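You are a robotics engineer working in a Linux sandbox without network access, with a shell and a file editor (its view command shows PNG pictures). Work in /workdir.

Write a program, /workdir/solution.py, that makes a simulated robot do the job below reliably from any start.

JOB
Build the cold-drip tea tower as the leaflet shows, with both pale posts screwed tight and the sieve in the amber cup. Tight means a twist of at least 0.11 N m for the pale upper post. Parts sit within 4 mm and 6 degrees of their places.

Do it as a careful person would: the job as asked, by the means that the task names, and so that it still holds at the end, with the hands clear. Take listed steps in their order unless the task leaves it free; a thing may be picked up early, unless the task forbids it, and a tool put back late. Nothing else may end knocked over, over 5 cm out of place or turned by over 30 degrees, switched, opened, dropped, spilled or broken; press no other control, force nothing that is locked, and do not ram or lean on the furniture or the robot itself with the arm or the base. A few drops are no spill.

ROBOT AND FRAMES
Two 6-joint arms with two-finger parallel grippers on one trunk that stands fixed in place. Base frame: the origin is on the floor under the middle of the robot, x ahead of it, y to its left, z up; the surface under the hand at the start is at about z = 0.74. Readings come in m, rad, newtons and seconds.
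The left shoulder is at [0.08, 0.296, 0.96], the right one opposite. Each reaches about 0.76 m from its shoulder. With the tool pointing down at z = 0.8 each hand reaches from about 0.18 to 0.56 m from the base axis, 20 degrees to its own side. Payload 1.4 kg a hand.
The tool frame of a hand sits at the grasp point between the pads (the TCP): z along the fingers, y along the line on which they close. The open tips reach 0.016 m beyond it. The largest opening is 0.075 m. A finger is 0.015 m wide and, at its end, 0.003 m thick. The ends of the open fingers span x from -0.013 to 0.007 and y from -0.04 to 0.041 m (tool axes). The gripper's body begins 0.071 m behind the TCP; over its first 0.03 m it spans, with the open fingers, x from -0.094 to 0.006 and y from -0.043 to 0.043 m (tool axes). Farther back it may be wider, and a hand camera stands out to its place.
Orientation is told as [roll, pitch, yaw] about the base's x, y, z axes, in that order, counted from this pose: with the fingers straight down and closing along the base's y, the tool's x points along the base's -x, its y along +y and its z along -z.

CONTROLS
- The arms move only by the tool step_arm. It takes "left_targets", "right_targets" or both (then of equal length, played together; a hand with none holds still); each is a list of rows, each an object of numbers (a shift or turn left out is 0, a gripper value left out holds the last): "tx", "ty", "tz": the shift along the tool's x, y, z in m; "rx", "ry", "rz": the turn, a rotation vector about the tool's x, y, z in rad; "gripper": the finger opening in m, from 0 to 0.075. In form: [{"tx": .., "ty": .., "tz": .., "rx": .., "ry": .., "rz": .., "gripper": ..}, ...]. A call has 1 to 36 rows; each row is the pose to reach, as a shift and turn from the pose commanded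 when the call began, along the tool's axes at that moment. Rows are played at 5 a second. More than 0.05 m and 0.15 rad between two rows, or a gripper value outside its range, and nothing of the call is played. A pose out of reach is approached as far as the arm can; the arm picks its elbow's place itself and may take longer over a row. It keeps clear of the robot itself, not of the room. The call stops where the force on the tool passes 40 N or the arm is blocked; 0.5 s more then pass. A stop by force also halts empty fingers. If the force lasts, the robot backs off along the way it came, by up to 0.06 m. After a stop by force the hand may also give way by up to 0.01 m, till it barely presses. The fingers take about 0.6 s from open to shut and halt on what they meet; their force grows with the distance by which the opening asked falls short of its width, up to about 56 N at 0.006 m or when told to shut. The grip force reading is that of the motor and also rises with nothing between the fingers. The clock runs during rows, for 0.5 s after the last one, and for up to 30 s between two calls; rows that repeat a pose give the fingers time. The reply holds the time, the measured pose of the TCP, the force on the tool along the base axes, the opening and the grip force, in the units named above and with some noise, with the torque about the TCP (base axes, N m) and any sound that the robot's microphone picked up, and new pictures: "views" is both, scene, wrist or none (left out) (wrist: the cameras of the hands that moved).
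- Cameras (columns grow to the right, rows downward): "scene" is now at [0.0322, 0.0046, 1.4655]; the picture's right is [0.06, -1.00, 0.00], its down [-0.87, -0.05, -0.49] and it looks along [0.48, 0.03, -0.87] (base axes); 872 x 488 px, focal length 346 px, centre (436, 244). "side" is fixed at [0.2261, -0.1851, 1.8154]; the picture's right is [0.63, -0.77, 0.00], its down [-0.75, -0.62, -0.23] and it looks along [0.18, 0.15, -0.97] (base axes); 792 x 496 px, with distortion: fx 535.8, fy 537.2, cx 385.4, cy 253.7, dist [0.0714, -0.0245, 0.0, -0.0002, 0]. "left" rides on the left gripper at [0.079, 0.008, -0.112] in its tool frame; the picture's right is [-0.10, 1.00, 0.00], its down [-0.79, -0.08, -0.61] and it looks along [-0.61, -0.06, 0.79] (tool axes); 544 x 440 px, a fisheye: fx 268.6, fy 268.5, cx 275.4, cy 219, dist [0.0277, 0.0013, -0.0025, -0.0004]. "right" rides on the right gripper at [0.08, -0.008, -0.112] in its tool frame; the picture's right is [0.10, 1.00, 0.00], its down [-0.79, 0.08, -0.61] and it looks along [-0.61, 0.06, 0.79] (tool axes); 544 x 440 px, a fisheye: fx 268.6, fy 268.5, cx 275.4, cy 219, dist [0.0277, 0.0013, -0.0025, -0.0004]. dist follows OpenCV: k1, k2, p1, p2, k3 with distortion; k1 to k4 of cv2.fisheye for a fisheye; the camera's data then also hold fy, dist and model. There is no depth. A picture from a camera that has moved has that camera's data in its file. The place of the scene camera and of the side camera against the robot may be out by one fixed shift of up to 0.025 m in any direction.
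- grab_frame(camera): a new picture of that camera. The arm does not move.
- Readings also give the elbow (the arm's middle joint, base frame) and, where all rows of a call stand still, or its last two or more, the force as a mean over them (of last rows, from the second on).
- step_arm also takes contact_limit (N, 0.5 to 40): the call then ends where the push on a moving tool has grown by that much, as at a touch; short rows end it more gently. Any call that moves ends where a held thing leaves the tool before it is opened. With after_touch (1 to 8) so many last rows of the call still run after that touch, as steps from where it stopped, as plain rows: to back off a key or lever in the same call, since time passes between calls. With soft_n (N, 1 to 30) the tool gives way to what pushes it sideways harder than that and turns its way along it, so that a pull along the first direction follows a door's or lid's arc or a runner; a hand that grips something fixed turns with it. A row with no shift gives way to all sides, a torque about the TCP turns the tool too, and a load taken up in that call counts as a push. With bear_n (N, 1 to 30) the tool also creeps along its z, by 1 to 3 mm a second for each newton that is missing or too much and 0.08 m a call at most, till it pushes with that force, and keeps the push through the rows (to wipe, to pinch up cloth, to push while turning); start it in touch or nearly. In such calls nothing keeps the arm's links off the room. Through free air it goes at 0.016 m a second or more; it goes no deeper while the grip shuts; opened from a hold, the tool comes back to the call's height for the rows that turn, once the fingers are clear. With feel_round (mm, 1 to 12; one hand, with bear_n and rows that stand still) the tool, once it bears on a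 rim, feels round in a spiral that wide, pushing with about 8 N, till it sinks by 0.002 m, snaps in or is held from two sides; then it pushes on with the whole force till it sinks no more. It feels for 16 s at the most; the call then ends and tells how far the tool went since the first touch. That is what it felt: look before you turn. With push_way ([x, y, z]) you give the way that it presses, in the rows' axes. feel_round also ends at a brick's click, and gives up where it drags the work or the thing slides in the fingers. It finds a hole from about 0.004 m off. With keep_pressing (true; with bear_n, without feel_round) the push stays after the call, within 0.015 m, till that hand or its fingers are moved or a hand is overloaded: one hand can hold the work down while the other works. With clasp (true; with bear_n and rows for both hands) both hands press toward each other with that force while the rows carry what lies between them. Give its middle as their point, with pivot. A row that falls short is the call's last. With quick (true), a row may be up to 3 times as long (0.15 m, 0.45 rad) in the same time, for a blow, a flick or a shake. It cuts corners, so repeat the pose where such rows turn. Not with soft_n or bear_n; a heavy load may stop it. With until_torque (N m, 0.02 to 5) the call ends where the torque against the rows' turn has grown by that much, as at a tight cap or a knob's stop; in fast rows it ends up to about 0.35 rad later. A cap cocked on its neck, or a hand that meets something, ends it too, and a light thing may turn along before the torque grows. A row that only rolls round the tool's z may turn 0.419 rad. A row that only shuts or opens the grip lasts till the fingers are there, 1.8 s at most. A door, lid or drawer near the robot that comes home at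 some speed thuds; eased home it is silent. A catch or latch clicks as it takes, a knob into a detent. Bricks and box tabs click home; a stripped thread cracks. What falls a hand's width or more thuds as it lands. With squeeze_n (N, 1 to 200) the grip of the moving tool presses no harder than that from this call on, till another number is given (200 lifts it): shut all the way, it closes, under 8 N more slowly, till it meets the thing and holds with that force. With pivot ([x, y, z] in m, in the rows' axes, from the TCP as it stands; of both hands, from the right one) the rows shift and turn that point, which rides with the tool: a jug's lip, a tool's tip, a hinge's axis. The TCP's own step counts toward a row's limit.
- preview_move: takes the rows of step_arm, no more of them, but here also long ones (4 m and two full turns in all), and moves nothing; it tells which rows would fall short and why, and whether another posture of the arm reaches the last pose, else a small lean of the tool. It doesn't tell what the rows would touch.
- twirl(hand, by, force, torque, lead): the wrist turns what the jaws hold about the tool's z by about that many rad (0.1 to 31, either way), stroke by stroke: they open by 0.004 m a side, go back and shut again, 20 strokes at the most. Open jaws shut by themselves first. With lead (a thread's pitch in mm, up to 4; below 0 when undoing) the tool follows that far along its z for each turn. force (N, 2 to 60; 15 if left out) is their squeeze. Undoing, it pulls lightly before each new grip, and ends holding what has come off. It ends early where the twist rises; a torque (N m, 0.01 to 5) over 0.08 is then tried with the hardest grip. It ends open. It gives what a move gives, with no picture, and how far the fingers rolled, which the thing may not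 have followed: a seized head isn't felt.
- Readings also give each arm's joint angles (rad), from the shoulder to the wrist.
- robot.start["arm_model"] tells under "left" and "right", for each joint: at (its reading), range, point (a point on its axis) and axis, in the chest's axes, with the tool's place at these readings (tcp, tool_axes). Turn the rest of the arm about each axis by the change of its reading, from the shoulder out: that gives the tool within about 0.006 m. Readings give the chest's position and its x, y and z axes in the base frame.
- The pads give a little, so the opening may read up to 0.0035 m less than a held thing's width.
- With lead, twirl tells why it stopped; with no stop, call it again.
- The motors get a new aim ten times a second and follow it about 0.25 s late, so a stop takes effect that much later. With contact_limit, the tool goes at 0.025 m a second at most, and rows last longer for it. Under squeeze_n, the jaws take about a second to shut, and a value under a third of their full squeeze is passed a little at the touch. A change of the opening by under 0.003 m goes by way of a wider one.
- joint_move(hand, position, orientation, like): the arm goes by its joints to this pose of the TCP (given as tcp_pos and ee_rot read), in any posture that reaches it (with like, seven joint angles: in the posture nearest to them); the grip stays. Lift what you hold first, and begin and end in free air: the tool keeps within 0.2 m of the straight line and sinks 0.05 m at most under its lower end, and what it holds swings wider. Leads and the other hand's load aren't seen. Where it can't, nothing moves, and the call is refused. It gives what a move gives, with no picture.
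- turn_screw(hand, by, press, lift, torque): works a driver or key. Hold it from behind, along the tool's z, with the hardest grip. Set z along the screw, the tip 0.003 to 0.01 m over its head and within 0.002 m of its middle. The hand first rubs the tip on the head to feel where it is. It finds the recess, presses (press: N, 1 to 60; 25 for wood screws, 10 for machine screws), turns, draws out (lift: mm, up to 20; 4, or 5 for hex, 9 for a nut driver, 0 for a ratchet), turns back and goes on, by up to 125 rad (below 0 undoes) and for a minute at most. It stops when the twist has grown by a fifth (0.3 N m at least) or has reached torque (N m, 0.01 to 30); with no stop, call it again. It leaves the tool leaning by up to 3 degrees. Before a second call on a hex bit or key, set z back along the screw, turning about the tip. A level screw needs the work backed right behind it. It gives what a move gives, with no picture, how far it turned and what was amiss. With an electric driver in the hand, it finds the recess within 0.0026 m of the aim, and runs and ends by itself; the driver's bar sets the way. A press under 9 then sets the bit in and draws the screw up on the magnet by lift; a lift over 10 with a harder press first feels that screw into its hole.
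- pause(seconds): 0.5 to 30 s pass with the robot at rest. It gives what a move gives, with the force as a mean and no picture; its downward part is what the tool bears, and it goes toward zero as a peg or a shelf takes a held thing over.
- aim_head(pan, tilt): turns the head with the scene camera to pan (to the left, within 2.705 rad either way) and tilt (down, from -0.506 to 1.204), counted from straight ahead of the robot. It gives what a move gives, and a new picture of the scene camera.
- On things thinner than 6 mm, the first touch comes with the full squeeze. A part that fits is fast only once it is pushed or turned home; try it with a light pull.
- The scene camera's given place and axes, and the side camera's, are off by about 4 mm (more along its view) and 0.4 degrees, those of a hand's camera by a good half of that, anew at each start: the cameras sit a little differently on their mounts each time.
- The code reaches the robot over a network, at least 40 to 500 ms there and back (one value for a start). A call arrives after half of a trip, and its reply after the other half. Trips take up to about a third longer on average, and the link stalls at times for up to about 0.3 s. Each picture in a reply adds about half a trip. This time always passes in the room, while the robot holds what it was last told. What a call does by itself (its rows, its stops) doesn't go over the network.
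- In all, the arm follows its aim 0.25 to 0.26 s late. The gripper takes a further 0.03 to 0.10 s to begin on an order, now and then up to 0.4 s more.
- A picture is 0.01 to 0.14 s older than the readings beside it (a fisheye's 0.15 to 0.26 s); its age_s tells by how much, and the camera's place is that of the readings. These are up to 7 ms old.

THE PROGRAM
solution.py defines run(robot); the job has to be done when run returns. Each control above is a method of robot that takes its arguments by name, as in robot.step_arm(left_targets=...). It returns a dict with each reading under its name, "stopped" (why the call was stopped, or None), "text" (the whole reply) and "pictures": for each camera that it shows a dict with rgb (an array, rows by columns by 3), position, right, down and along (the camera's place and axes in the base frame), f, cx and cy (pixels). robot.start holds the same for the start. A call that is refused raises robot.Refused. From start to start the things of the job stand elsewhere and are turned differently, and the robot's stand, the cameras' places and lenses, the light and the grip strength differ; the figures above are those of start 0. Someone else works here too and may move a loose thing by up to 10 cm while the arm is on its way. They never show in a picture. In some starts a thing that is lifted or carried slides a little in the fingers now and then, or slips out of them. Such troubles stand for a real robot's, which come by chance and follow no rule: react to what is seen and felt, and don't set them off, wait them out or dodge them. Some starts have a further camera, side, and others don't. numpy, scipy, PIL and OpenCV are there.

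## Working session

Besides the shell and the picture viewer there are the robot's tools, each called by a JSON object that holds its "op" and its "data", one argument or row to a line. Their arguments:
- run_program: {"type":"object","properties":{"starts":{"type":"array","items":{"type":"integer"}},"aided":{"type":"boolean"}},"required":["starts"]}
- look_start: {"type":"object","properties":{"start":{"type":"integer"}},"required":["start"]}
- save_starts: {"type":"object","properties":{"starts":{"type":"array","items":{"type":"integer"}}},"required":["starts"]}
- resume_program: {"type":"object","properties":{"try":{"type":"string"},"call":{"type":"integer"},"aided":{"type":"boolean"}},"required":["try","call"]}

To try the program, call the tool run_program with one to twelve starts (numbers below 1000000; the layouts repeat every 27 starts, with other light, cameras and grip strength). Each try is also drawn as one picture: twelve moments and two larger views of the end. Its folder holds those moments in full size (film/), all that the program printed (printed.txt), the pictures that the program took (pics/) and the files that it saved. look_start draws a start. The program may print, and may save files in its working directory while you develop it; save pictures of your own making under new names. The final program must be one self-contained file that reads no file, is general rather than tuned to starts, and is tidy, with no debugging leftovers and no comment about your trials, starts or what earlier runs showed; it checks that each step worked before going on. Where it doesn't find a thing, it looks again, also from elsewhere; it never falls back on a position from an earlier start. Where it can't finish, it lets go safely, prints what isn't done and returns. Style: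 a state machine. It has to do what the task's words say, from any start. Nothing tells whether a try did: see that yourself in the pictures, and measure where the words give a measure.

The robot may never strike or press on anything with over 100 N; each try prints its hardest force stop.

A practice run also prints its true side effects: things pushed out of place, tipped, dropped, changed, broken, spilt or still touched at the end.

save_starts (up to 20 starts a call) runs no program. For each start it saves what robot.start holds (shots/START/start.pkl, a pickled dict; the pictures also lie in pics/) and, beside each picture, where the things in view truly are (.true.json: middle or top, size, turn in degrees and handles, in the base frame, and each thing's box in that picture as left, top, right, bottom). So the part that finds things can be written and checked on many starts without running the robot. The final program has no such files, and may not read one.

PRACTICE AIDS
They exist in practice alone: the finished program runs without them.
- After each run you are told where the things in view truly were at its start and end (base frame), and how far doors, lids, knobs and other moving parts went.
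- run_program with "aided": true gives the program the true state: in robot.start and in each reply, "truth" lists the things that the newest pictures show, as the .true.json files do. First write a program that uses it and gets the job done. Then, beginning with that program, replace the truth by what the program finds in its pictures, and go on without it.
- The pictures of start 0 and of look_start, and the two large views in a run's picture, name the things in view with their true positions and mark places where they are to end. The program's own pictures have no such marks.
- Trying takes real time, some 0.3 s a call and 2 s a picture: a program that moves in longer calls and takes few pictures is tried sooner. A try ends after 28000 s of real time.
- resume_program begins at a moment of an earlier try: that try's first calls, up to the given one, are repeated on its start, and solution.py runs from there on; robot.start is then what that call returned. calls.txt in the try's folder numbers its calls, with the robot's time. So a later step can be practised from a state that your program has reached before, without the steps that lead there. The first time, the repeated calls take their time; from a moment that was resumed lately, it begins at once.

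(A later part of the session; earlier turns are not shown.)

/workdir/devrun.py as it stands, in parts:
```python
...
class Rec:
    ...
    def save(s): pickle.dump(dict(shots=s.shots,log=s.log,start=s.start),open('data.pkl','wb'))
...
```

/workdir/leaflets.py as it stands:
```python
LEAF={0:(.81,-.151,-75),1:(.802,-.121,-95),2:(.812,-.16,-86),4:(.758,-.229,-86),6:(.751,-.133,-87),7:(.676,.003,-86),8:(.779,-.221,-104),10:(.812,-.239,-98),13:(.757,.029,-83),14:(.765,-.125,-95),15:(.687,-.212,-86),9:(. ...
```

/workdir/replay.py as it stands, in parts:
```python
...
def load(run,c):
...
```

View /workdir/runs/034_start2044/film.png

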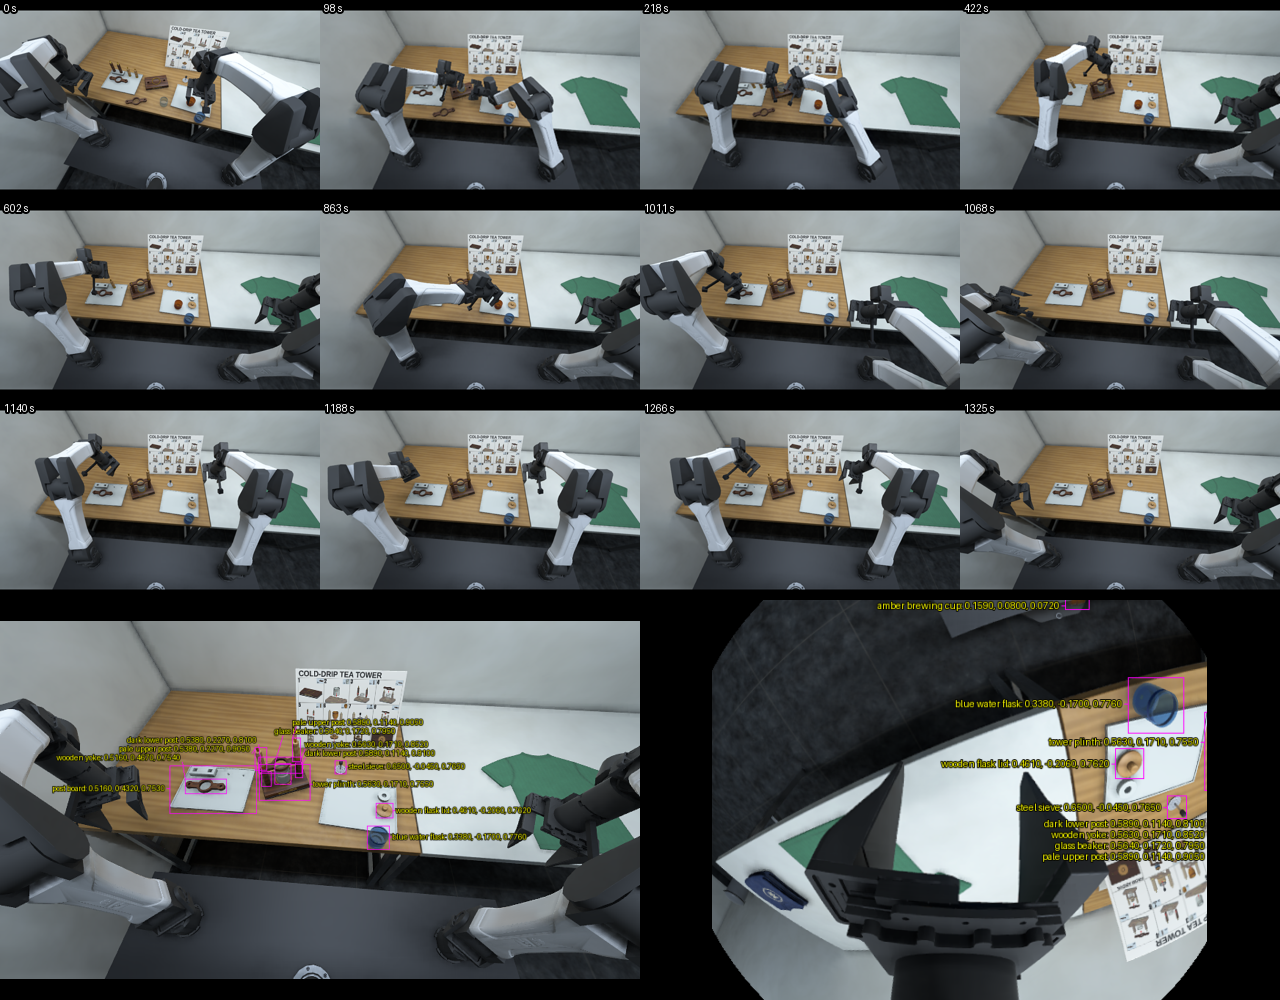

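```bash
cd /workdir && cat mod/e_plan.py
```

```text
from d_search import *

# ---------------------------------------------------------------- keeping clear of things

FAR, MARGIN, OPEN = 0.04, 0.018, 0.075
HIGH = TABLE + 0.145


class Space:
    """What one arm, with its opening and its load, has to keep clear of."""

    def __init__(self, scene, hand, gap, ignore=(), extra=(), alone=False):
        """extra lists further obstacles as (shape, pose); alone leaves out the other arm."""
        self.hand, self.gap, self.wall = hand, gap, scene.wall
        self.solids = [(t.shape, t.world()) for t in scene.placed() if t not in ignore and t is not hand.held]
        self.solids += [(PLATE, np.eye(4)), *extra]
        other = scene.other(hand)
        self.others = None if alone else other.balls(other.true_q(), other.gap)
        self.load = hand.held and (hand.held.shape, hand.held.local())

    def spheres(self, q):
        centres, radii = self.hand.balls(q, self.gap)
        if self.load:
            shape, T = self.load
            carried = apply(self.hand.links(q)[-1] @ T, shape.spheres[:, :3])
            centres, radii = np.concatenate([centres, carried], -2), np.r_[radii, shape.spheres[:, 3]]
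        return centres, radii

    def gaps(self, centres, radii):
        """The distance of each of the arm's spheres from the nearest obstacle, up to FAR."""
        upper_arm = np.linspace(shoulder(self.hand.side), centres[..., ELBOW_BALL, None, :], 5)[1:4]
        folded = norm(centres[..., BEYOND_WRIST, :] - upper_arm).min(0) - radii[BEYOND_WRIST] - 0.037
        points, radii = centres.reshape(-1, 3), np.broadcast_to(radii, centres.shape[:-1]).ravel()
        least = np.minimum(np.minimum(points[:, 2] - TABLE, self.wall - points[:, 1]) - radii, FAR)
        reach = radii + FAR
        for shape, T in self.solids:
            local = (points - T[:3, 3]) @ T[:3, :3]
            outside = np.maximum(shape.low - local, local - shape.high)
            near = np.flatnonzero(np.maximum(np.maximum(outside[:, 0], outside[:, 1]), outside[:, 2]) < reach)
            if len(near):
                least[near] = np.minimum(least[near], shape.distance(local[near]) - radii[near])
        if self.others:
            others, sizes = self.others
            inside = ((points > others.min(0) - 0.14) & (points < others.max(0) + 0.14)).all(1)
            for near in np.array_split(np.flatnonzero(inside), len(points) // 20000 + 1):
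                apart = (cdist(points[near], others) - sizes).min(1) - radii[near]
                least[near] = np.minimum(least[near], apart - 0.008)
        least = least.reshape(centres.shape[:-1])
        least[..., BEYOND_WRIST] = np.minimum(least[..., BEYOND_WRIST], folded)
        return least

    def clearance(self, q):
        return self.gaps(*self.spheres(q)).min(-1)

    def lowest(self, q):
        centres, radii = self.spheres(q)
        return (centres[..., 2] - radii).min(-1)

    def climb(self, q):
        """The joint angles with the tool straight above where it is at q, over all loose parts if it gets there."""
        rise, way = min(HIGH + 0.005 - self.lowest(q), 0.12), Way(self, q[None], MARGIN)
        for height in np.arange(rise, 0.005, -0.015):
            top = self.hand.joints(shift(z=height) @ self.hand.links(q)[-1])
            if joint_room(top) > 0.03 and way.free(q, top):
                return top
        return q

    def route(self, goal):
        """Joint positions from where the arm is to the goal, with clear straight legs between; or None.

        An empty hand keeps above the loose parts where it can, since they may have been moved.
        """
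        start = self.hand.true_q()
        if not self.load and abs(goal - start).max() > 0.1:
            nodes = Way(self, np.array([self.climb(start), self.climb(goal)]), MARGIN, HIGH).find()
            if nodes:
                return [start, *nodes, goal]
        ways = (Way(self, np.array([start, goal]), MARGIN * share).find() for share in (1, 0.7, 0.45))
        return next(filter(None, ways), None)

    def rate(self, poses, slack):
        """Rates sequences of tool poses (k, n, 4, 4): 0 is roomy, less is cramped, minus infinity impossible.

        slack, from 0 to 1, cuts the margins: a plan is made with little, and is kept to as long as it works with all.
        """
        q = self.hand.joints(poses)
        room = np.minimum(joint_room(q), joint_room(self.hand.reading(q))).min(1)
        rating = np.full(len(poses), -np.inf)
        reached = np.flatnonzero(room > 0.02 - 0.017 * slack)
        for able in np.split(reached, range(200, len(reached), 200)) if len(reached) else ():
            centres, radii = self.hand.balls(q[able], self.gap)
            gaps = self.gaps(centres, radii).min(1)
            finger = np.arange(len(radii)) >= len(radii) - 2 * len(FINGER.spheres)
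            cramp = np.exp(-gaps / np.where(finger, 3 * MM, 8 * MM))
            cost = np.exp(-room[able] / 0.12) + 0.08 * cramp[:, finger].sum(1) + 2 * cramp[:, ~finger].max(1)
            rating[able] = np.where((gaps > np.where(finger, 1 * MM, 5 * MM) - slack * 3 * MM).all(1), -cost, -np.inf)
        return rating


class Way:
    """A search for straight legs between two joint positions, its tips, that keep a margin and stay over a floor.

    Near a tip the arm need only do as well as it does there.
    """

    LEVERS = np.array([0.7, 0.7, 0.5, 0.25, 0.2, 0.12])

    def __init__(self, space, tips, margin, floor=0.0):
        self.space, self.tips, self.margin, self.floor = space, tips, margin, floor
        self.gaps, self.lowest = space.gaps(*space.spheres(tips)), space.lowest(tips)
        self.room = min(joint_room(tips).min(), 0) - 0.01

    def leg(self, a, b):
        return np.linspace(a, b, int(abs(b - a) @ self.LEVERS / 0.02) + 3)[1:]

    def clear(self, q):
        centres, radii = self.space.spheres(q)
        ease = 250 * self.margin ** 2 * norm(q - self.tips[:, None]) - 1.5 * MM
        gaps = np.minimum((self.gaps[:, None] + ease[..., None]).min(0), self.margin)
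        floor = np.minimum((self.lowest[:, None] + ease).min(0), self.floor) - 0.005
        high = (centres[..., 2] - radii).min(1) > floor
        return (self.space.gaps(centres, radii) > gaps).all(1) & high & (joint_room(q) > self.room)

    def free(self, a, b):
        q = self.leg(a, b)
        return self.clear(q[::4]).all() and self.clear(q).all()

    def aim(self, q):
        """A random joint position to head for from q: a shift of the tool in, up and back, or a turn of all joints."""
        side = self.space.hand.side
        if RANDOM.random() < 0.5:
            T, far = links(side, q)[-1], RANDOM.exponential(0.05, 3)
            inward = unit((shoulder(side) - T[:3, 3]) * [1, 1, 0])
            move = far[0] * inward + far[1] * UP - far[2] * T[:3, 2] + RANDOM.normal(0, 0.03, 3)
            return joints(side, shift(*move) @ T)
        detour = RANDOM.normal([0, -0.25, 0.1, 0, 0, 0], [0.3, 0.35, 0.35, 0.2, 0.2, 0.4]) * RANDOM.uniform(0.3, 1.6)
        detour[3] -= (detour[1] + detour[2]) * RANDOM.random() ** 0.3
        ahead = RANDOM.random() * (self.tips[RANDOM.integers(2)] - q)
        return np.clip(q + ahead + detour, JOINT_LOW + 0.06, JOINT_HIGH - 0.06)

    def grow(self, tree, q):
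        """Adds to a tree of paths one that goes toward q as far as is clear; tells whether it got there."""
        path = tree[norm((np.array([path[-1] for path in tree]) - q) * self.LEVERS).argmin()]
        leg = self.leg(path[-1], q)[:40]
        leg = leg[np.logical_and.accumulate(self.clear(leg))]
        there = len(leg) and np.allclose(leg[-1], q)
        if there or len(leg) > 2:
            tree.append(path + [leg[-1 if there else -2]])
        return there

    def find(self):
        """Grows a tree from each tip until they meet; gives the path between the tips, or None."""
        if self.free(*self.tips):
            return list(self.tips)
        trees = [[[tip]] for tip in self.tips]
        for k in range(900):
            one, other = trees[k % 2], trees[1 - k % 2]
            q, size = self.aim(one[RANDOM.integers(len(one))][-1]), len(one)
            if joint_room(q) > 0.05:
                self.grow(one, q)
            if len(one) > size and self.grow(other, one[-1][-1]):
                return self.shorten(trees[0][-1] + trees[1][-1][-2::-1])
        return None

    def shorten(self, path):
        for cut in [True] * 25 + [False] * 25:
            if len(path) > 2:
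                i, j = np.sort(RANDOM.choice(len(path) - 1, 2, replace=False))
                a = path[i] + cut * RANDOM.random() * (path[i + 1] - path[i])
                b = path[j + 1] + cut * RANDOM.random() * (path[j] - path[j + 1])
                if (j - i > 1 or not cut or len(path) < 5) and self.free(a, b):
                    path = path[:i + 1] + [a, b] * cut + path[j + 1:]
        return path


# ---------------------------------------------------------------- choosing grasps, places and viewpoints

BACK_OFF, LIFT = 0.06, 0.035
ROOMY = -2.5


def opening(scene, width):
    return min(width + 0.018 - 0.012 * scene.slack, OPEN)


def access(scene, hand, part, T, tools, width, rise, slack=1.0):
    """Rates tool poses for taking a part at pose T or leaving it there."""
    coming = tools[:, None] @ shift(z=np.linspace(-BACK_OFF, 0, 5))
    wide = opening(scene, width)
    rating = Space(scene, hand, wide, [part], [(part.shape, T)], alone=True).rate(coming, slack)
    for gap, heights, weight in (((width + wide) / 2, (0,), 0.2), (width, (0, 0.5, 1), 0.5)):
        able = np.isfinite(rating)
        poses = shift(z=np.array(heights) * rise) @ tools[able, None]
        rating[able] += weight * Space(scene, hand, gap, [part], alone=True).rate(poses, slack)
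    return rating


def grasp_ratings(scene, hand, part, T, rise, wanted):
    """Rates a part's wanted grasps, by manner and way, with the part at pose T."""
    shape, table = part.shape, np.full(wanted.shape, -np.inf)
    for width in np.unique(shape.widths):
        chosen = wanted & (shape.widths == width)[:, None]
        table[chosen] = access(scene, hand, part, T, T @ shape.grasps[chosen], width, rise, scene.slack)
    return table


Option = collections.namedtuple("Option", "hand part ratings")
Transfer = collections.namedtuple("Transfer", "rating hand part grasp width")


def take_option(scene, hand, part, T, chance=0.0):
    """Rates all grasps for taking a part at pose T; chance blurs the ratings, so that another grasp gets its turn."""
    shape = part.shape
    table = grasp_ratings(scene, hand, part, T, LIFT, np.ones((len(shape.grasps), 1), bool) & shape.ways)
    return Option(hand, part, table - shape.costs + chance * RANDOM.standard_normal(table.shape))


def transfer(scene, options, goal, rise):
    """The best grasp of the options by which its part can also be left at a goal."""
    plans = []
    for hand, part, take in options:
        shape, turns = part.shape, range(0, WAYS, WAYS // part.shape.fold)
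        wanted = np.any([np.roll(np.isfinite(take), k, 1) for k in turns], 0)
        leave = grasp_ratings(scene, hand, part, goal, rise, wanted)
        both = take + np.max([np.roll(leave, -k, 1) for k in turns], 0)
        manner, way = np.unravel_index(both.argmax(), both.shape)
        plans.append(Transfer(both.max(), hand, part, shape.grasps[manner, way], shape.widths[manner]))
    return max(plans, key=lambda plan: plan.rating)


def delivery(scene, hand, goal, rise):
    """How well a hand can leave what it holds at a goal, and with which turn about the goal's axis."""
    part = hand.held
    turns = turn(2, np.arange(part.shape.fold) * 2 * np.pi / part.shape.fold)
    rating = access(scene, hand, part, goal, goal @ turns @ inv(part.local()), hand.gap, rise)
    return rating.max(), turns[rating.argmax()]


def free_places(scene, plinth, part, count):
    """Poses at which a part can rest on the table or on a board, near the plinth and clear of everything.

    They lie between the large things, since only there is the table sure to be.
    """
    shape, n = part.shape, 2500
    tilts = [1] if shape is FLASK else [0, 1] if lean(part.world()) > 1 and shape is not YOKE else [0]
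    x, y = RANDOM.uniform(0.22, 0.6, n), plinth.world()[1, 3] + RANDOM.uniform(-0.36, 0.36, n)
    poses = resting(shape, np.c_[x, y, RANDOM.uniform(-np.pi, np.pi, n), RANDOM.choice(tilts, n)])
    if shape is DARK_POST:
        poses = poses @ turn(2, RANDOM.integers(2, size=n) * np.pi / 4)
    large = [apply(t.world(), hull(t.shape)) for t in scene.placed() if t.shape in (PLINTH, BOARD, LEAFLET)]
    sides = ConvexHull(np.vstack(large)[:, :2]).equations
    points = apply(poses, shape.spheres[:, :3])
    room = np.where((points[..., :2] @ sides[:, :2].T + sides[:, 2]).max((1, 2)) < -0.01, FAR, 0)
    for thing in scene.placed():
        local = apply(inv(thing.world()), points)
        apart = thing.shape.distance(local)
        if thing.shape is BOARD:
            inside = (thing.shape.high[:2] - 0.005 - abs(local[..., :2])).min(-1)
            poses[inside.min(1) > 0, 2, 3] += 8 * MM
            apart = np.where(inside.min(1, keepdims=True) > 0, inside + 0.01, np.maximum(-inside - 0.005, 0))
        if thing is not part:
            room = np.minimum(room, (apart - shape.spheres[:, 3]).min(1))
    order = np.argsort(RANDOM.uniform(0, 0.02, n) - room)
    return poses[order[room[order] > 0.012][:count]]


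def onward(scene, part, T, goal, rise):
    """How well a part that rests at pose T could be brought to a goal from there."""
    return transfer(scene, [take_option(scene, hand, part, T) for hand in scene.hands.values()], goal, rise).rating


def journey(scene, options, goal, rise, plinth):
    """The best first transfer of a part toward a goal, and the stopover at which it ends, if it needs one."""
    best, stopover = transfer(scene, options, goal, rise), None
    able = [option for option in options if np.isfinite(option.ratings.max())]
    if able and best.rating < ROOMY:
        part = max(able, key=lambda option: option.ratings.max()).part
        for T in free_places(scene, plinth, part, 32):
            plan = transfer(scene, [option for option in able if option.part is part], T, 0.02)
            if plan.rating > best.rating + 1:
                total = plan.rating + onward(scene, part, T, goal, rise)
                if total > best.rating:
                    best, stopover = plan._replace(rating=total), T
    return best, stopover


def stroke_plan(scene, post):
    """The best way to turn a standing post clockwise: rating, hand, first grasp and the angle of a stroke."""
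    shape, plans = post.shape, []
    for hand in scene.hands.values():
        table = grasp_ratings(scene, hand, post, upright(post.world()), 0.0, norm(shape.grasps[..., :2, 3]) < MM)
        for flats in range(1, 6):
            worst = np.where(shape.ways, np.min([np.roll(table, k, 1) for k in range(3 * flats + 1)], 0), -np.inf)
            best = np.unravel_index(worst.argmax(), worst.shape)
            plans.append((worst[best] + np.log(flats), hand, shape.grasps[best], flats * np.pi / 4))
    return max(plans, key=lambda plan: plan[0])


def viewpoints(scene, hand, points, merit, distance, floor=0.0, extra=(), count=4000):
    """Joint angles from which a hand's camera sees the points well, best first.

    merit rates the directions from the points to the camera; extra lists spheres to keep clear of.
    """
    target, mount = points.mean(0), hand.camera.local()
    toward = target - shoulder(hand.side)
    tools = tool_pose(np.zeros(3), np.arctan2(toward[1], toward[0]) + RANDOM.uniform(-1.4, 1.4, count),
                      RANDOM.uniform(-0.3, 1.7, count), RANDOM.uniform(-1.9, 1.9, count))
    rays = unit(np.c_[RANDOM.uniform(-0.5, 0.5, count), RANDOM.uniform(-0.55, -0.1, count), np.ones(count)])
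    cameras, far = tools @ mount, RANDOM.uniform(*distance, count)
    ways = -(cameras[:, :3, :3] @ rays[..., None])[..., 0]
    tools[:, :3, 3] = target + far[:, None] * ways - cameras[:, :3, 3]
    q = hand.joints(tools)
    value = merit(ways) - 2 * far - 0.05 * norm(q - hand.q)
    order = np.flatnonzero(joint_room(q) > 0.1)
    space = Space(scene, hand, OPEN)
    order = order[space.lowest(q[order]) > floor]
    order = order[np.argsort(-value[order])][:500]
    space.others = [np.concatenate(part) for part in zip(space.others, *extra)]
    order = order[space.clearance(q[order]) > 0.02][:40]
    screens, balls = scene.covers(scene.other(hand).held, [scene.other(hand)])
    for k in order:
        camera = tools[k] @ mount
        spheres = [np.concatenate(part) for part in zip(balls, hand.balls(q[k]))]
        sight = unit(apply(inv(camera), points))
        covered = hidden(points, camera[:3, 3], screens + hand.screens(tools[k]), spheres)
        value[k] += 3 * ((sight[:, 2] > 0.6) & (abs(sight[:, 1]) < 0.68) & ~covered).mean()
    return q[order[np.argsort(-value[order])]]
```

```bash
cd /workdir && awk 'NR>=395 && NR<=500' runs/034_start2044/calls.txt | cut -c1-200; ls runs/034_start2044/pics | sed -n '230,300p' | tr '\n' ' '
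```

```text
395 744.6 s step_arm
396 748.8 s step_arm
397 753.8 s step_arm
398 758.1 s step_arm
399 763.1 s step_arm
400 767.4 s step_arm
401 768.5 s pause
402 768.6 s grab_frame
403 770.2 s step_arm
404 775.3 s step_arm
405 779.7 s step_arm
406 784.7 s step_arm
407 789.0 s step_arm
408 794.0 s step_arm
409 798.3 s step_arm
410 799.4 s pause
411 799.5 s grab_frame
412 801.1 s step_arm
413 806.3 s step_arm
414 810.6 s step_arm
415 815.8 s step_arm
416 820.0 s step_arm
417 825.1 s step_arm
418 829.3 s step_arm
419 830.4 s pause
420 830.5 s grab_frame
421 832.2 s step_arm
422 837.3 s step_arm
423 841.5 s step_arm
424 844.4 s step_arm
425 845.4 s step_arm
426 846.3 s joint_move
427 847.7 s step_arm
428 850.4 s step_arm
429 851.4 s step_arm
430 852.3 s joint_move
431 854.1 s step_arm
432 855.2 s pause
433 855.3 s grab_frame
434 857.0 s pause
435 857.1 s grab_frame
436 861.6 s step_arm
437 862.7 s pause
438 862.8 s grab_frame
439 864.2 s pause
440 864.3 s grab_frame
441 866.9 s step_arm
442 868.0 s pause
443 868.1 s grab_frame
444 870.1 s step_arm
445 871.2 s pause
446 871.3 s grab_frame
447 873.5 s step_arm
448 874.6 s step_arm
449 875.6 s step_arm
450 877.5 s step_arm
451 879.8 s step_arm
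452 881.0 s pause
453 881.1 s grab_frame
454 884.1 s step_arm
455 886.7 s pause
456 887.8 s step_arm
457 888.9 s pause
458 889.0 s grab_frame
459 889.2 s grab_frame
460 889.4 s grab_frame
461 896.1 s pause
462 896.2 s grab_frame
463 898.1 s joint_move
464 900.7 s step_arm
465 901.8 s pause
466 902.0 s grab_frame
467 903.4 s pause
468 903.5 s grab_frame
469 906.3 s step_arm
470 907.4 s pause
471 907.5 s grab_frame
472 909.4 s step_arm
473 910.5 s pause
474 910.6 s grab_frame
475 912.8 s step_arm
476 914.1 s step_arm
477 915.9 s step_arm
478 918.2 s step_arm
479 919.3 s pause
480 919.4 s grab_frame
481 923.5 s step_arm
482 926.1 s pause
483 927.1 s step_arm
484 928.2 s pause
485 928.4 s grab_frame
486 928.5 s grab_frame
487 928.7 s grab_frame
488 942.2 s joint_move
489 946.0 s step_arm
490 946.9 s joint_move
491 950.6 s step_arm
492 951.7 s pause
493 951.8 s grab_frame
494 952.0 s grab_frame
495 952.2 s grab_frame
496 970.7 s step_arm
497 973.6 s step_arm
498 974.9 s pause
499 975.0 s grab_frame
500 975.2 s grab_frame
478_left.png 480_scene.json 480_scene.png 483_scene.json 483_scene.png 485_left.json 485_left.png 488_left.json 488_left.png 491_left.json 491_left.png 498_left.json 498_left.png 503_scene.json 503_scene.png 504_left.json 504_left.png 505_right.json 505_right.png 507_scene.json 507_scene.png 511_scene.json 511_scene.png 513_left.json 513_left.png 516_left.json 516_left.png 519_left.json 519_left.png 525_left.json 525_left.png 530_scene.json 530_scene.png 531_left.json 531_left.png 532_right.json 532_right.png 538_scene.json 538_scene.png 539_left.json 539_left.png 540_right.json 540_right.png 544_scene.json 544_scene.png 545_left.json 545_left.png 546_right.json 546_right.png 549_scene.json 549_scene.png 550_left.json 550_left.png 551_right.json 551_right.png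 554_scene.json 554_scene.png 555_left.json 555_left.png 556_right.json 556_right.png 559_scene.json 559_scene.png 560_left.json 560_left.png 561_right.json 561_right.png 564_scene.json 564_scene.png 565_left.json 565_left.png 
```

```bash
cd /workdir && cat fake.py | head -150; for d in runs/03[34]_*; do grep -H "slipped" $d/printed.txt; done; echo; grep -l slipped runs/*/printed.txt | wc -l; ls -d runs/* | wc -l
```

```text
# kinematic stand-in for the robot with perfect perception, to catch errors and test the planner offline
import os; os.environ['OMP_NUM_THREADS']=os.environ['OPENBLAS_NUM_THREADS']='1'
from devkit import *
import devkit,g_skills
from leaflets import LEAF
class Fake:
    class Refused(Exception): pass
    def __init__(s,k):
        s.start=pickle.load(open(f'/workdir/shots/{k}/start.pkl','rb')); s.start.pop('truth',0); s.r={a:b for a,b in s.start.items()}; s.T={h:pose(Rotation.from_euler('xyz',s.r[h+'_ee_rot']).as_matrix()@DOWN,s.r[h+'_tcp_pos']) for h in SIDE}; s.turned=0
    def step_arm(s,**kw):
        stopped=None
        for h in SIDE:
            prev=np.eye(4)
            for row in kw.get(h+'_targets',[]):
                D=twist(np.array([row[k] for k in ROW_KEYS])); d=between(prev,D); prev=D; s.r['time_s']+=.2
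                assert norm(d[:3])<.05 and norm(d[3:])<.15,d
                if 'gripper' in row: s.r[h+'_finger_gap']=row['gripper'] or (.021 if 'until_torque' in kw else STATE['job'].plan.width)
                if 'until_torque' in kw:
                    s.turned+=norm(d[3:])
                    if s.turned>3.4*2*np.pi: stopped='torque'; break
            s.T[h]=s.T[h]@prev; s.r[h+'_tcp_pos']=s.T[h][:3,3]; s.r[h+'_ee_rot']=Rotation.from_matrix(s.T[h][:3,:3]@DOWN).as_euler('xyz')
        if 'contact_limit' in kw: s.turned=0
        s.r['time_s']+=.8
        return dict(s.r,stopped=stopped)
    def pause(s,**kw): s.r['time_s']+=.8; return dict(s.r)
    joint_move=aim_head=pause
    def grab_frame(s,camera): return dict(pictures={camera:s.start['pictures'][camera]})
class V:
    def __init__(s,p,c): s.camera=c
WRIST={8:[(.1,1,-1.7),(2.7,.9,-5)],10:[(1.8,0,.9),(2.9,.5,3.2)],15:[(1.5,1.9,.9),(-3.1,-2.4,-2.6)],20:[(1.7,2.9,-1.2),(5,.4,-2.6)],23:[(-4.4,1.9,-2.2),(-4.9,.8,.4)],26:[(3.4,.3,-.7),(1.1,1.2,.5)],
 0:[(1,-1,1.7),(1.6,1.9,2)],1:[(1,-.5,-1.7),(2.9,-.4,-1.3)],7:[(4,-.4,4.5),(.9,-2.7,1.9)],13:[(1.8,0,2.1),(-.3,-.9,.9)],14:[(0,3.9,-1.1),(-4.7,1.4,-.4)],18:[(-2.6,.9,1.2),(-4.2,1.5,5.3)]}
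def main(k,change=None):
    os.makedirs(f'/workdir/tmp/f_start{k}',exist_ok=True); os.chdir(f'/workdir/tmp/f_start{k}'); open('log.txt','w'); t0=time.process_time()
    f=Fake(k%27); rec=instrument(f); devkit.checkpoint=lambda j:0
    for m in (g_skills,h_states,sys.modules['f_motion']): m.View=V
    Scene.observe=lambda self,views,things,covers=None:{(t,v):Fit(0,0,0,.8,0,1,0) for t in things for v in views}
    def search(self,lately):
        if not self.built['plinth'].known():
            ref=aided_scene(f.start,k); P=[(t.shape,t.world()) for t in ref.things]
            for t in self.doubted:
                i=[s is t.shape for s,_ in P].index(True); t.put(P.pop(i)[1],spread(1,1,1,1))
                if t.shape is LEAFLET and k%27 in LEAF: t.put(shift(*LEAF[k%27][:2],.74)@turn(2,LEAF[k%27][2]*DEG),spread(1,.1,.1,.5))
            self.scene.wall=max([.66]+[t.world()[1,3]+.15 for t in self.loose()])
            if change: change(self)
        self.doubted.clear()
    Skills.search=search
    job=STATE['job']=Job(rec); out=io.StringIO(); b=job.scene.belief
    for i,h in enumerate(job.hands):
        o=np.r_[0,0,0,WRIST[k%27][i]]*DEG if k in WRIST else np.random.default_rng(2*k+i).normal(size=6).clip(-1.8,1.8)*Hand.OFFSET*[0,0,0,1,1,1]*(k>26)
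        b.mean[h.offset]=o; b.mean[h.stand]=b.cov[h.stand,h.offset]@np.linalg.solve(b.cov[h.offset,h.offset],o)
    with contextlib.redirect_stdout(out): job.run()
    L=open('log.txt').read().split('\n')
    print(k,'left',len(job.todo),'t%.0f cpu%.0f'%(f.r['time_s'],time.process_time()-t0),' '.join('%s%s%s'%(w[4][0],w[5][:4],'*'*(w[-1]=='True')) for w in map(str.split,L) if w[3:4]==['plan']),[' '.join(w[4:8]) for w in map(str.split,L) if w[3:4]==['screw']],[l[l.index('TROUBLE')+16:][:60] for l in L if 'TROUBLE' in l][:4],flush=True)
if __name__=='__main__':
    for k in sys.argv[1:]: main(int(k))
runs/033_start1308/printed.txt:trouble: the blue flask slipped
runs/034_start2044/printed.txt:trouble: the amber cup slipped
runs/034_start2044/printed.txt:trouble: the amber cup slipped

22
130
```

```bash
cd /workdir && grep -H "slipped" runs/*/printed.txt | sed 's/printed.txt:trouble://' | cut -c1-120; echo; python3 - <<'E'
import json,glob,numpy as np
for n in (478,480,483,485,488,491,498,503,504,505,507,511,513,516,519,525,530,531,532):
    for f in glob.glob(f'runs/034_start2044/pics/{n}_*.json'):
        if 'true' in f: continue
        j=json.load(open(f))
        print(f.split('/')[-1],np.round(j.get('position'),3),np.round(j.get('along'),2))
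E
```

```text
runs/027_start432/ the yoke slipped
runs/027_start432/ the blue flask slipped
runs/028_start500/ the beaker slipped
runs/028_start500/ the dark post slipped
runs/028_start500/ the dark post slipped
runs/028_start500/ the yoke slipped
runs/028_start500/ the pale post slipped
runs/028_start503/ the dark post slipped
runs/028_start503/ the dark post slipped
runs/028_start506/ the beaker slipped
runs/028_start506/ the dark post slipped
runs/028_start509/ the beaker slipped
runs/028_start512/ the dark post slipped
runs/028_start512/ the dark post slipped
runs/028_start512/ the pale post slipped
runs/028_start512/ the pale post slipped
runs/028_start512/ the amber cup slipped
runs/028_start512/ the sieve slipped
runs/028_start515/ the dark post slipped
runs/031_start801/ the beaker slipped
runs/031_start801/ the dark post slipped
runs/031_start801/ the dark post slipped
runs/031_start801/ the yoke slipped
runs/031_start801/ the pale post slipped
runs/031_start805/ the pale post slipped
runs/031_start805/ the amber cup slipped
runs/031_start805/ the amber cup slipped
runs/031_start805/ the amber cup slipped
runs/031_start805/ the sieve slipped
runs/031_start812/ the amber cup slipped
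runs/031_start812/ the amber cup slipped
runs/031_start812/ the amber cup slipped
runs/031_start812/ the sieve slipped
runs/031_start812/ the yoke slipped
runs/031_start812/ the blue flask slipped
runs/031_start817/ the beaker slipped
runs/031_start817/ the yoke slipped
runs/031_start817/ the amber cup slipped
runs/031_start817/ the blue flask slipped
runs/031_start817/ the lid slipped
runs/031_start823/ the dark post slipped
runs/031_start823/ the dark post slipped
runs/031_start823/ the pale post slipped
runs/031_start823/ the pale post slipped
runs/031_start830/ the sieve slipped
runs/031_start830/ the yoke slipped
runs/032_start840/ the beaker slipped
runs/032_start840/ the dark post slipped
runs/032_start840/ the pale post slipped
runs/032_start845/ the yoke slipped
runs/032_start845/ the pale post slipped
runs/032_start845/ the pale post slipped
runs/032_start845/ the amber cup slipped
runs/032_start845/ the yoke slipped
runs/032_start849/ the amber cup slipped
runs/032_start849/ the sieve slipped
runs/032_start849/ the yoke slipped
runs/032_start849/ the blue flask slipped
runs/032_start849/ the lid slipped
runs/032_start852/ the beaker slipped
runs/032_start852/ the yoke slipped
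runs/032_start852/ the amber cup slipped
runs/032_start852/ the blue flask slipped
runs/032_start852/ the lid slipped
runs/032_start856/ the dark post slipped
runs/032_start856/ the dark post slipped
runs/032_start856/ the dark post slipped
runs/032_start856/ the pale post slipped
runs/032_start856/ the pale post slipped
runs/032_start861/ the beaker slipped
runs/032_start861/ the sieve slipped
runs/032_start861/ the yoke slipped
runs/032_start861/ the blue flask slipped
runs/032_start861/ the lid slipped
runs/033_start1308/ the blue flask slipped
runs/034_start2044/ the amber cup slipped
runs/034_start2044/ the amber cup slipped
runs/035_start2015/ the beaker slipped

478_left.json [0.365 0.173 0.931] [0.95 0.3  0.11]
480_scene.json [0.038 0.007 1.471] [ 0.54  0.04 -0.84]
483_scene.json [0.038 0.007 1.471] [ 0.54  0.04 -0.84]
485_left.json [0.338 0.062 0.912] [ 0.54 -0.84  0.05]
488_left.json [0.338 0.06  0.831] [ 0.54 -0.84  0.06]
491_left.json [0.35  0.04  0.815] [ 0.54 -0.84  0.05]
498_left.json [0.365 0.022 0.83 ] [ 0.53 -0.85  0.04]
503_scene.json [0.038 0.007 1.471] [ 0.54  0.04 -0.84]
504_left.json [0.376 0.047 0.885] [ 0.89 -0.46 -0.02]
505_right.json [ 0.165 -0.428  1.1  ] [ 0.56 -0.25 -0.79]
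507_scene.json [0.038 0.007 1.471] [ 0.54  0.04 -0.84]
511_scene.json [0.038 0.007 1.471] [ 0.54  0.04 -0.84]
513_left.json [0.352 0.078 0.914] [ 0.52 -0.85  0.05]
516_left.json [0.352 0.078 0.831] [ 0.52 -0.85  0.06]
519_left.json [0.365 0.058 0.814] [ 0.52 -0.85  0.05]
525_left.json [0.378 0.038 0.83 ] [ 0.52 -0.85  0.05]
530_scene.json [0.038 0.007 1.471] [ 0.54  0.04 -0.84]
531_left.json [0.388 0.11  0.928] [ 1.   -0.02 -0.03]
532_right.json [ 0.165 -0.428  1.1  ] [ 0.56 -0.25 -0.79]
```

```bash
cd /workdir && python3 - <<'E'
from PIL import Image
d='runs/034_start2044/pics/'
ims=[Image.open(d+n).convert('RGB') for n in ('498_left.png','504_left.png','525_left.png','531_left.png')]
sc=[Image.open(d+n).convert('RGB').crop((200,40,744,340)) for n in ('503_scene.png','530_scene.png')]
W=Image.new('RGB',(544*3,880))
W.paste(ims[0],(0,0));W.paste(ims[1],(544,0));W.paste(sc[0],(1088,0))
W.paste(ims[2],(0,440));W.paste(ims[3],(544,440));W.paste(sc[1],(1088,440))
W.save('tmp/slip2044.png')
E
python3 -c "print([(n,n%27) for n in (3011,3039,3069,3097,3124,3151)])"
```

```text
[(3011, 14), (3039, 15), (3069, 18), (3097, 19), (3124, 19), (3151, 19)]
```

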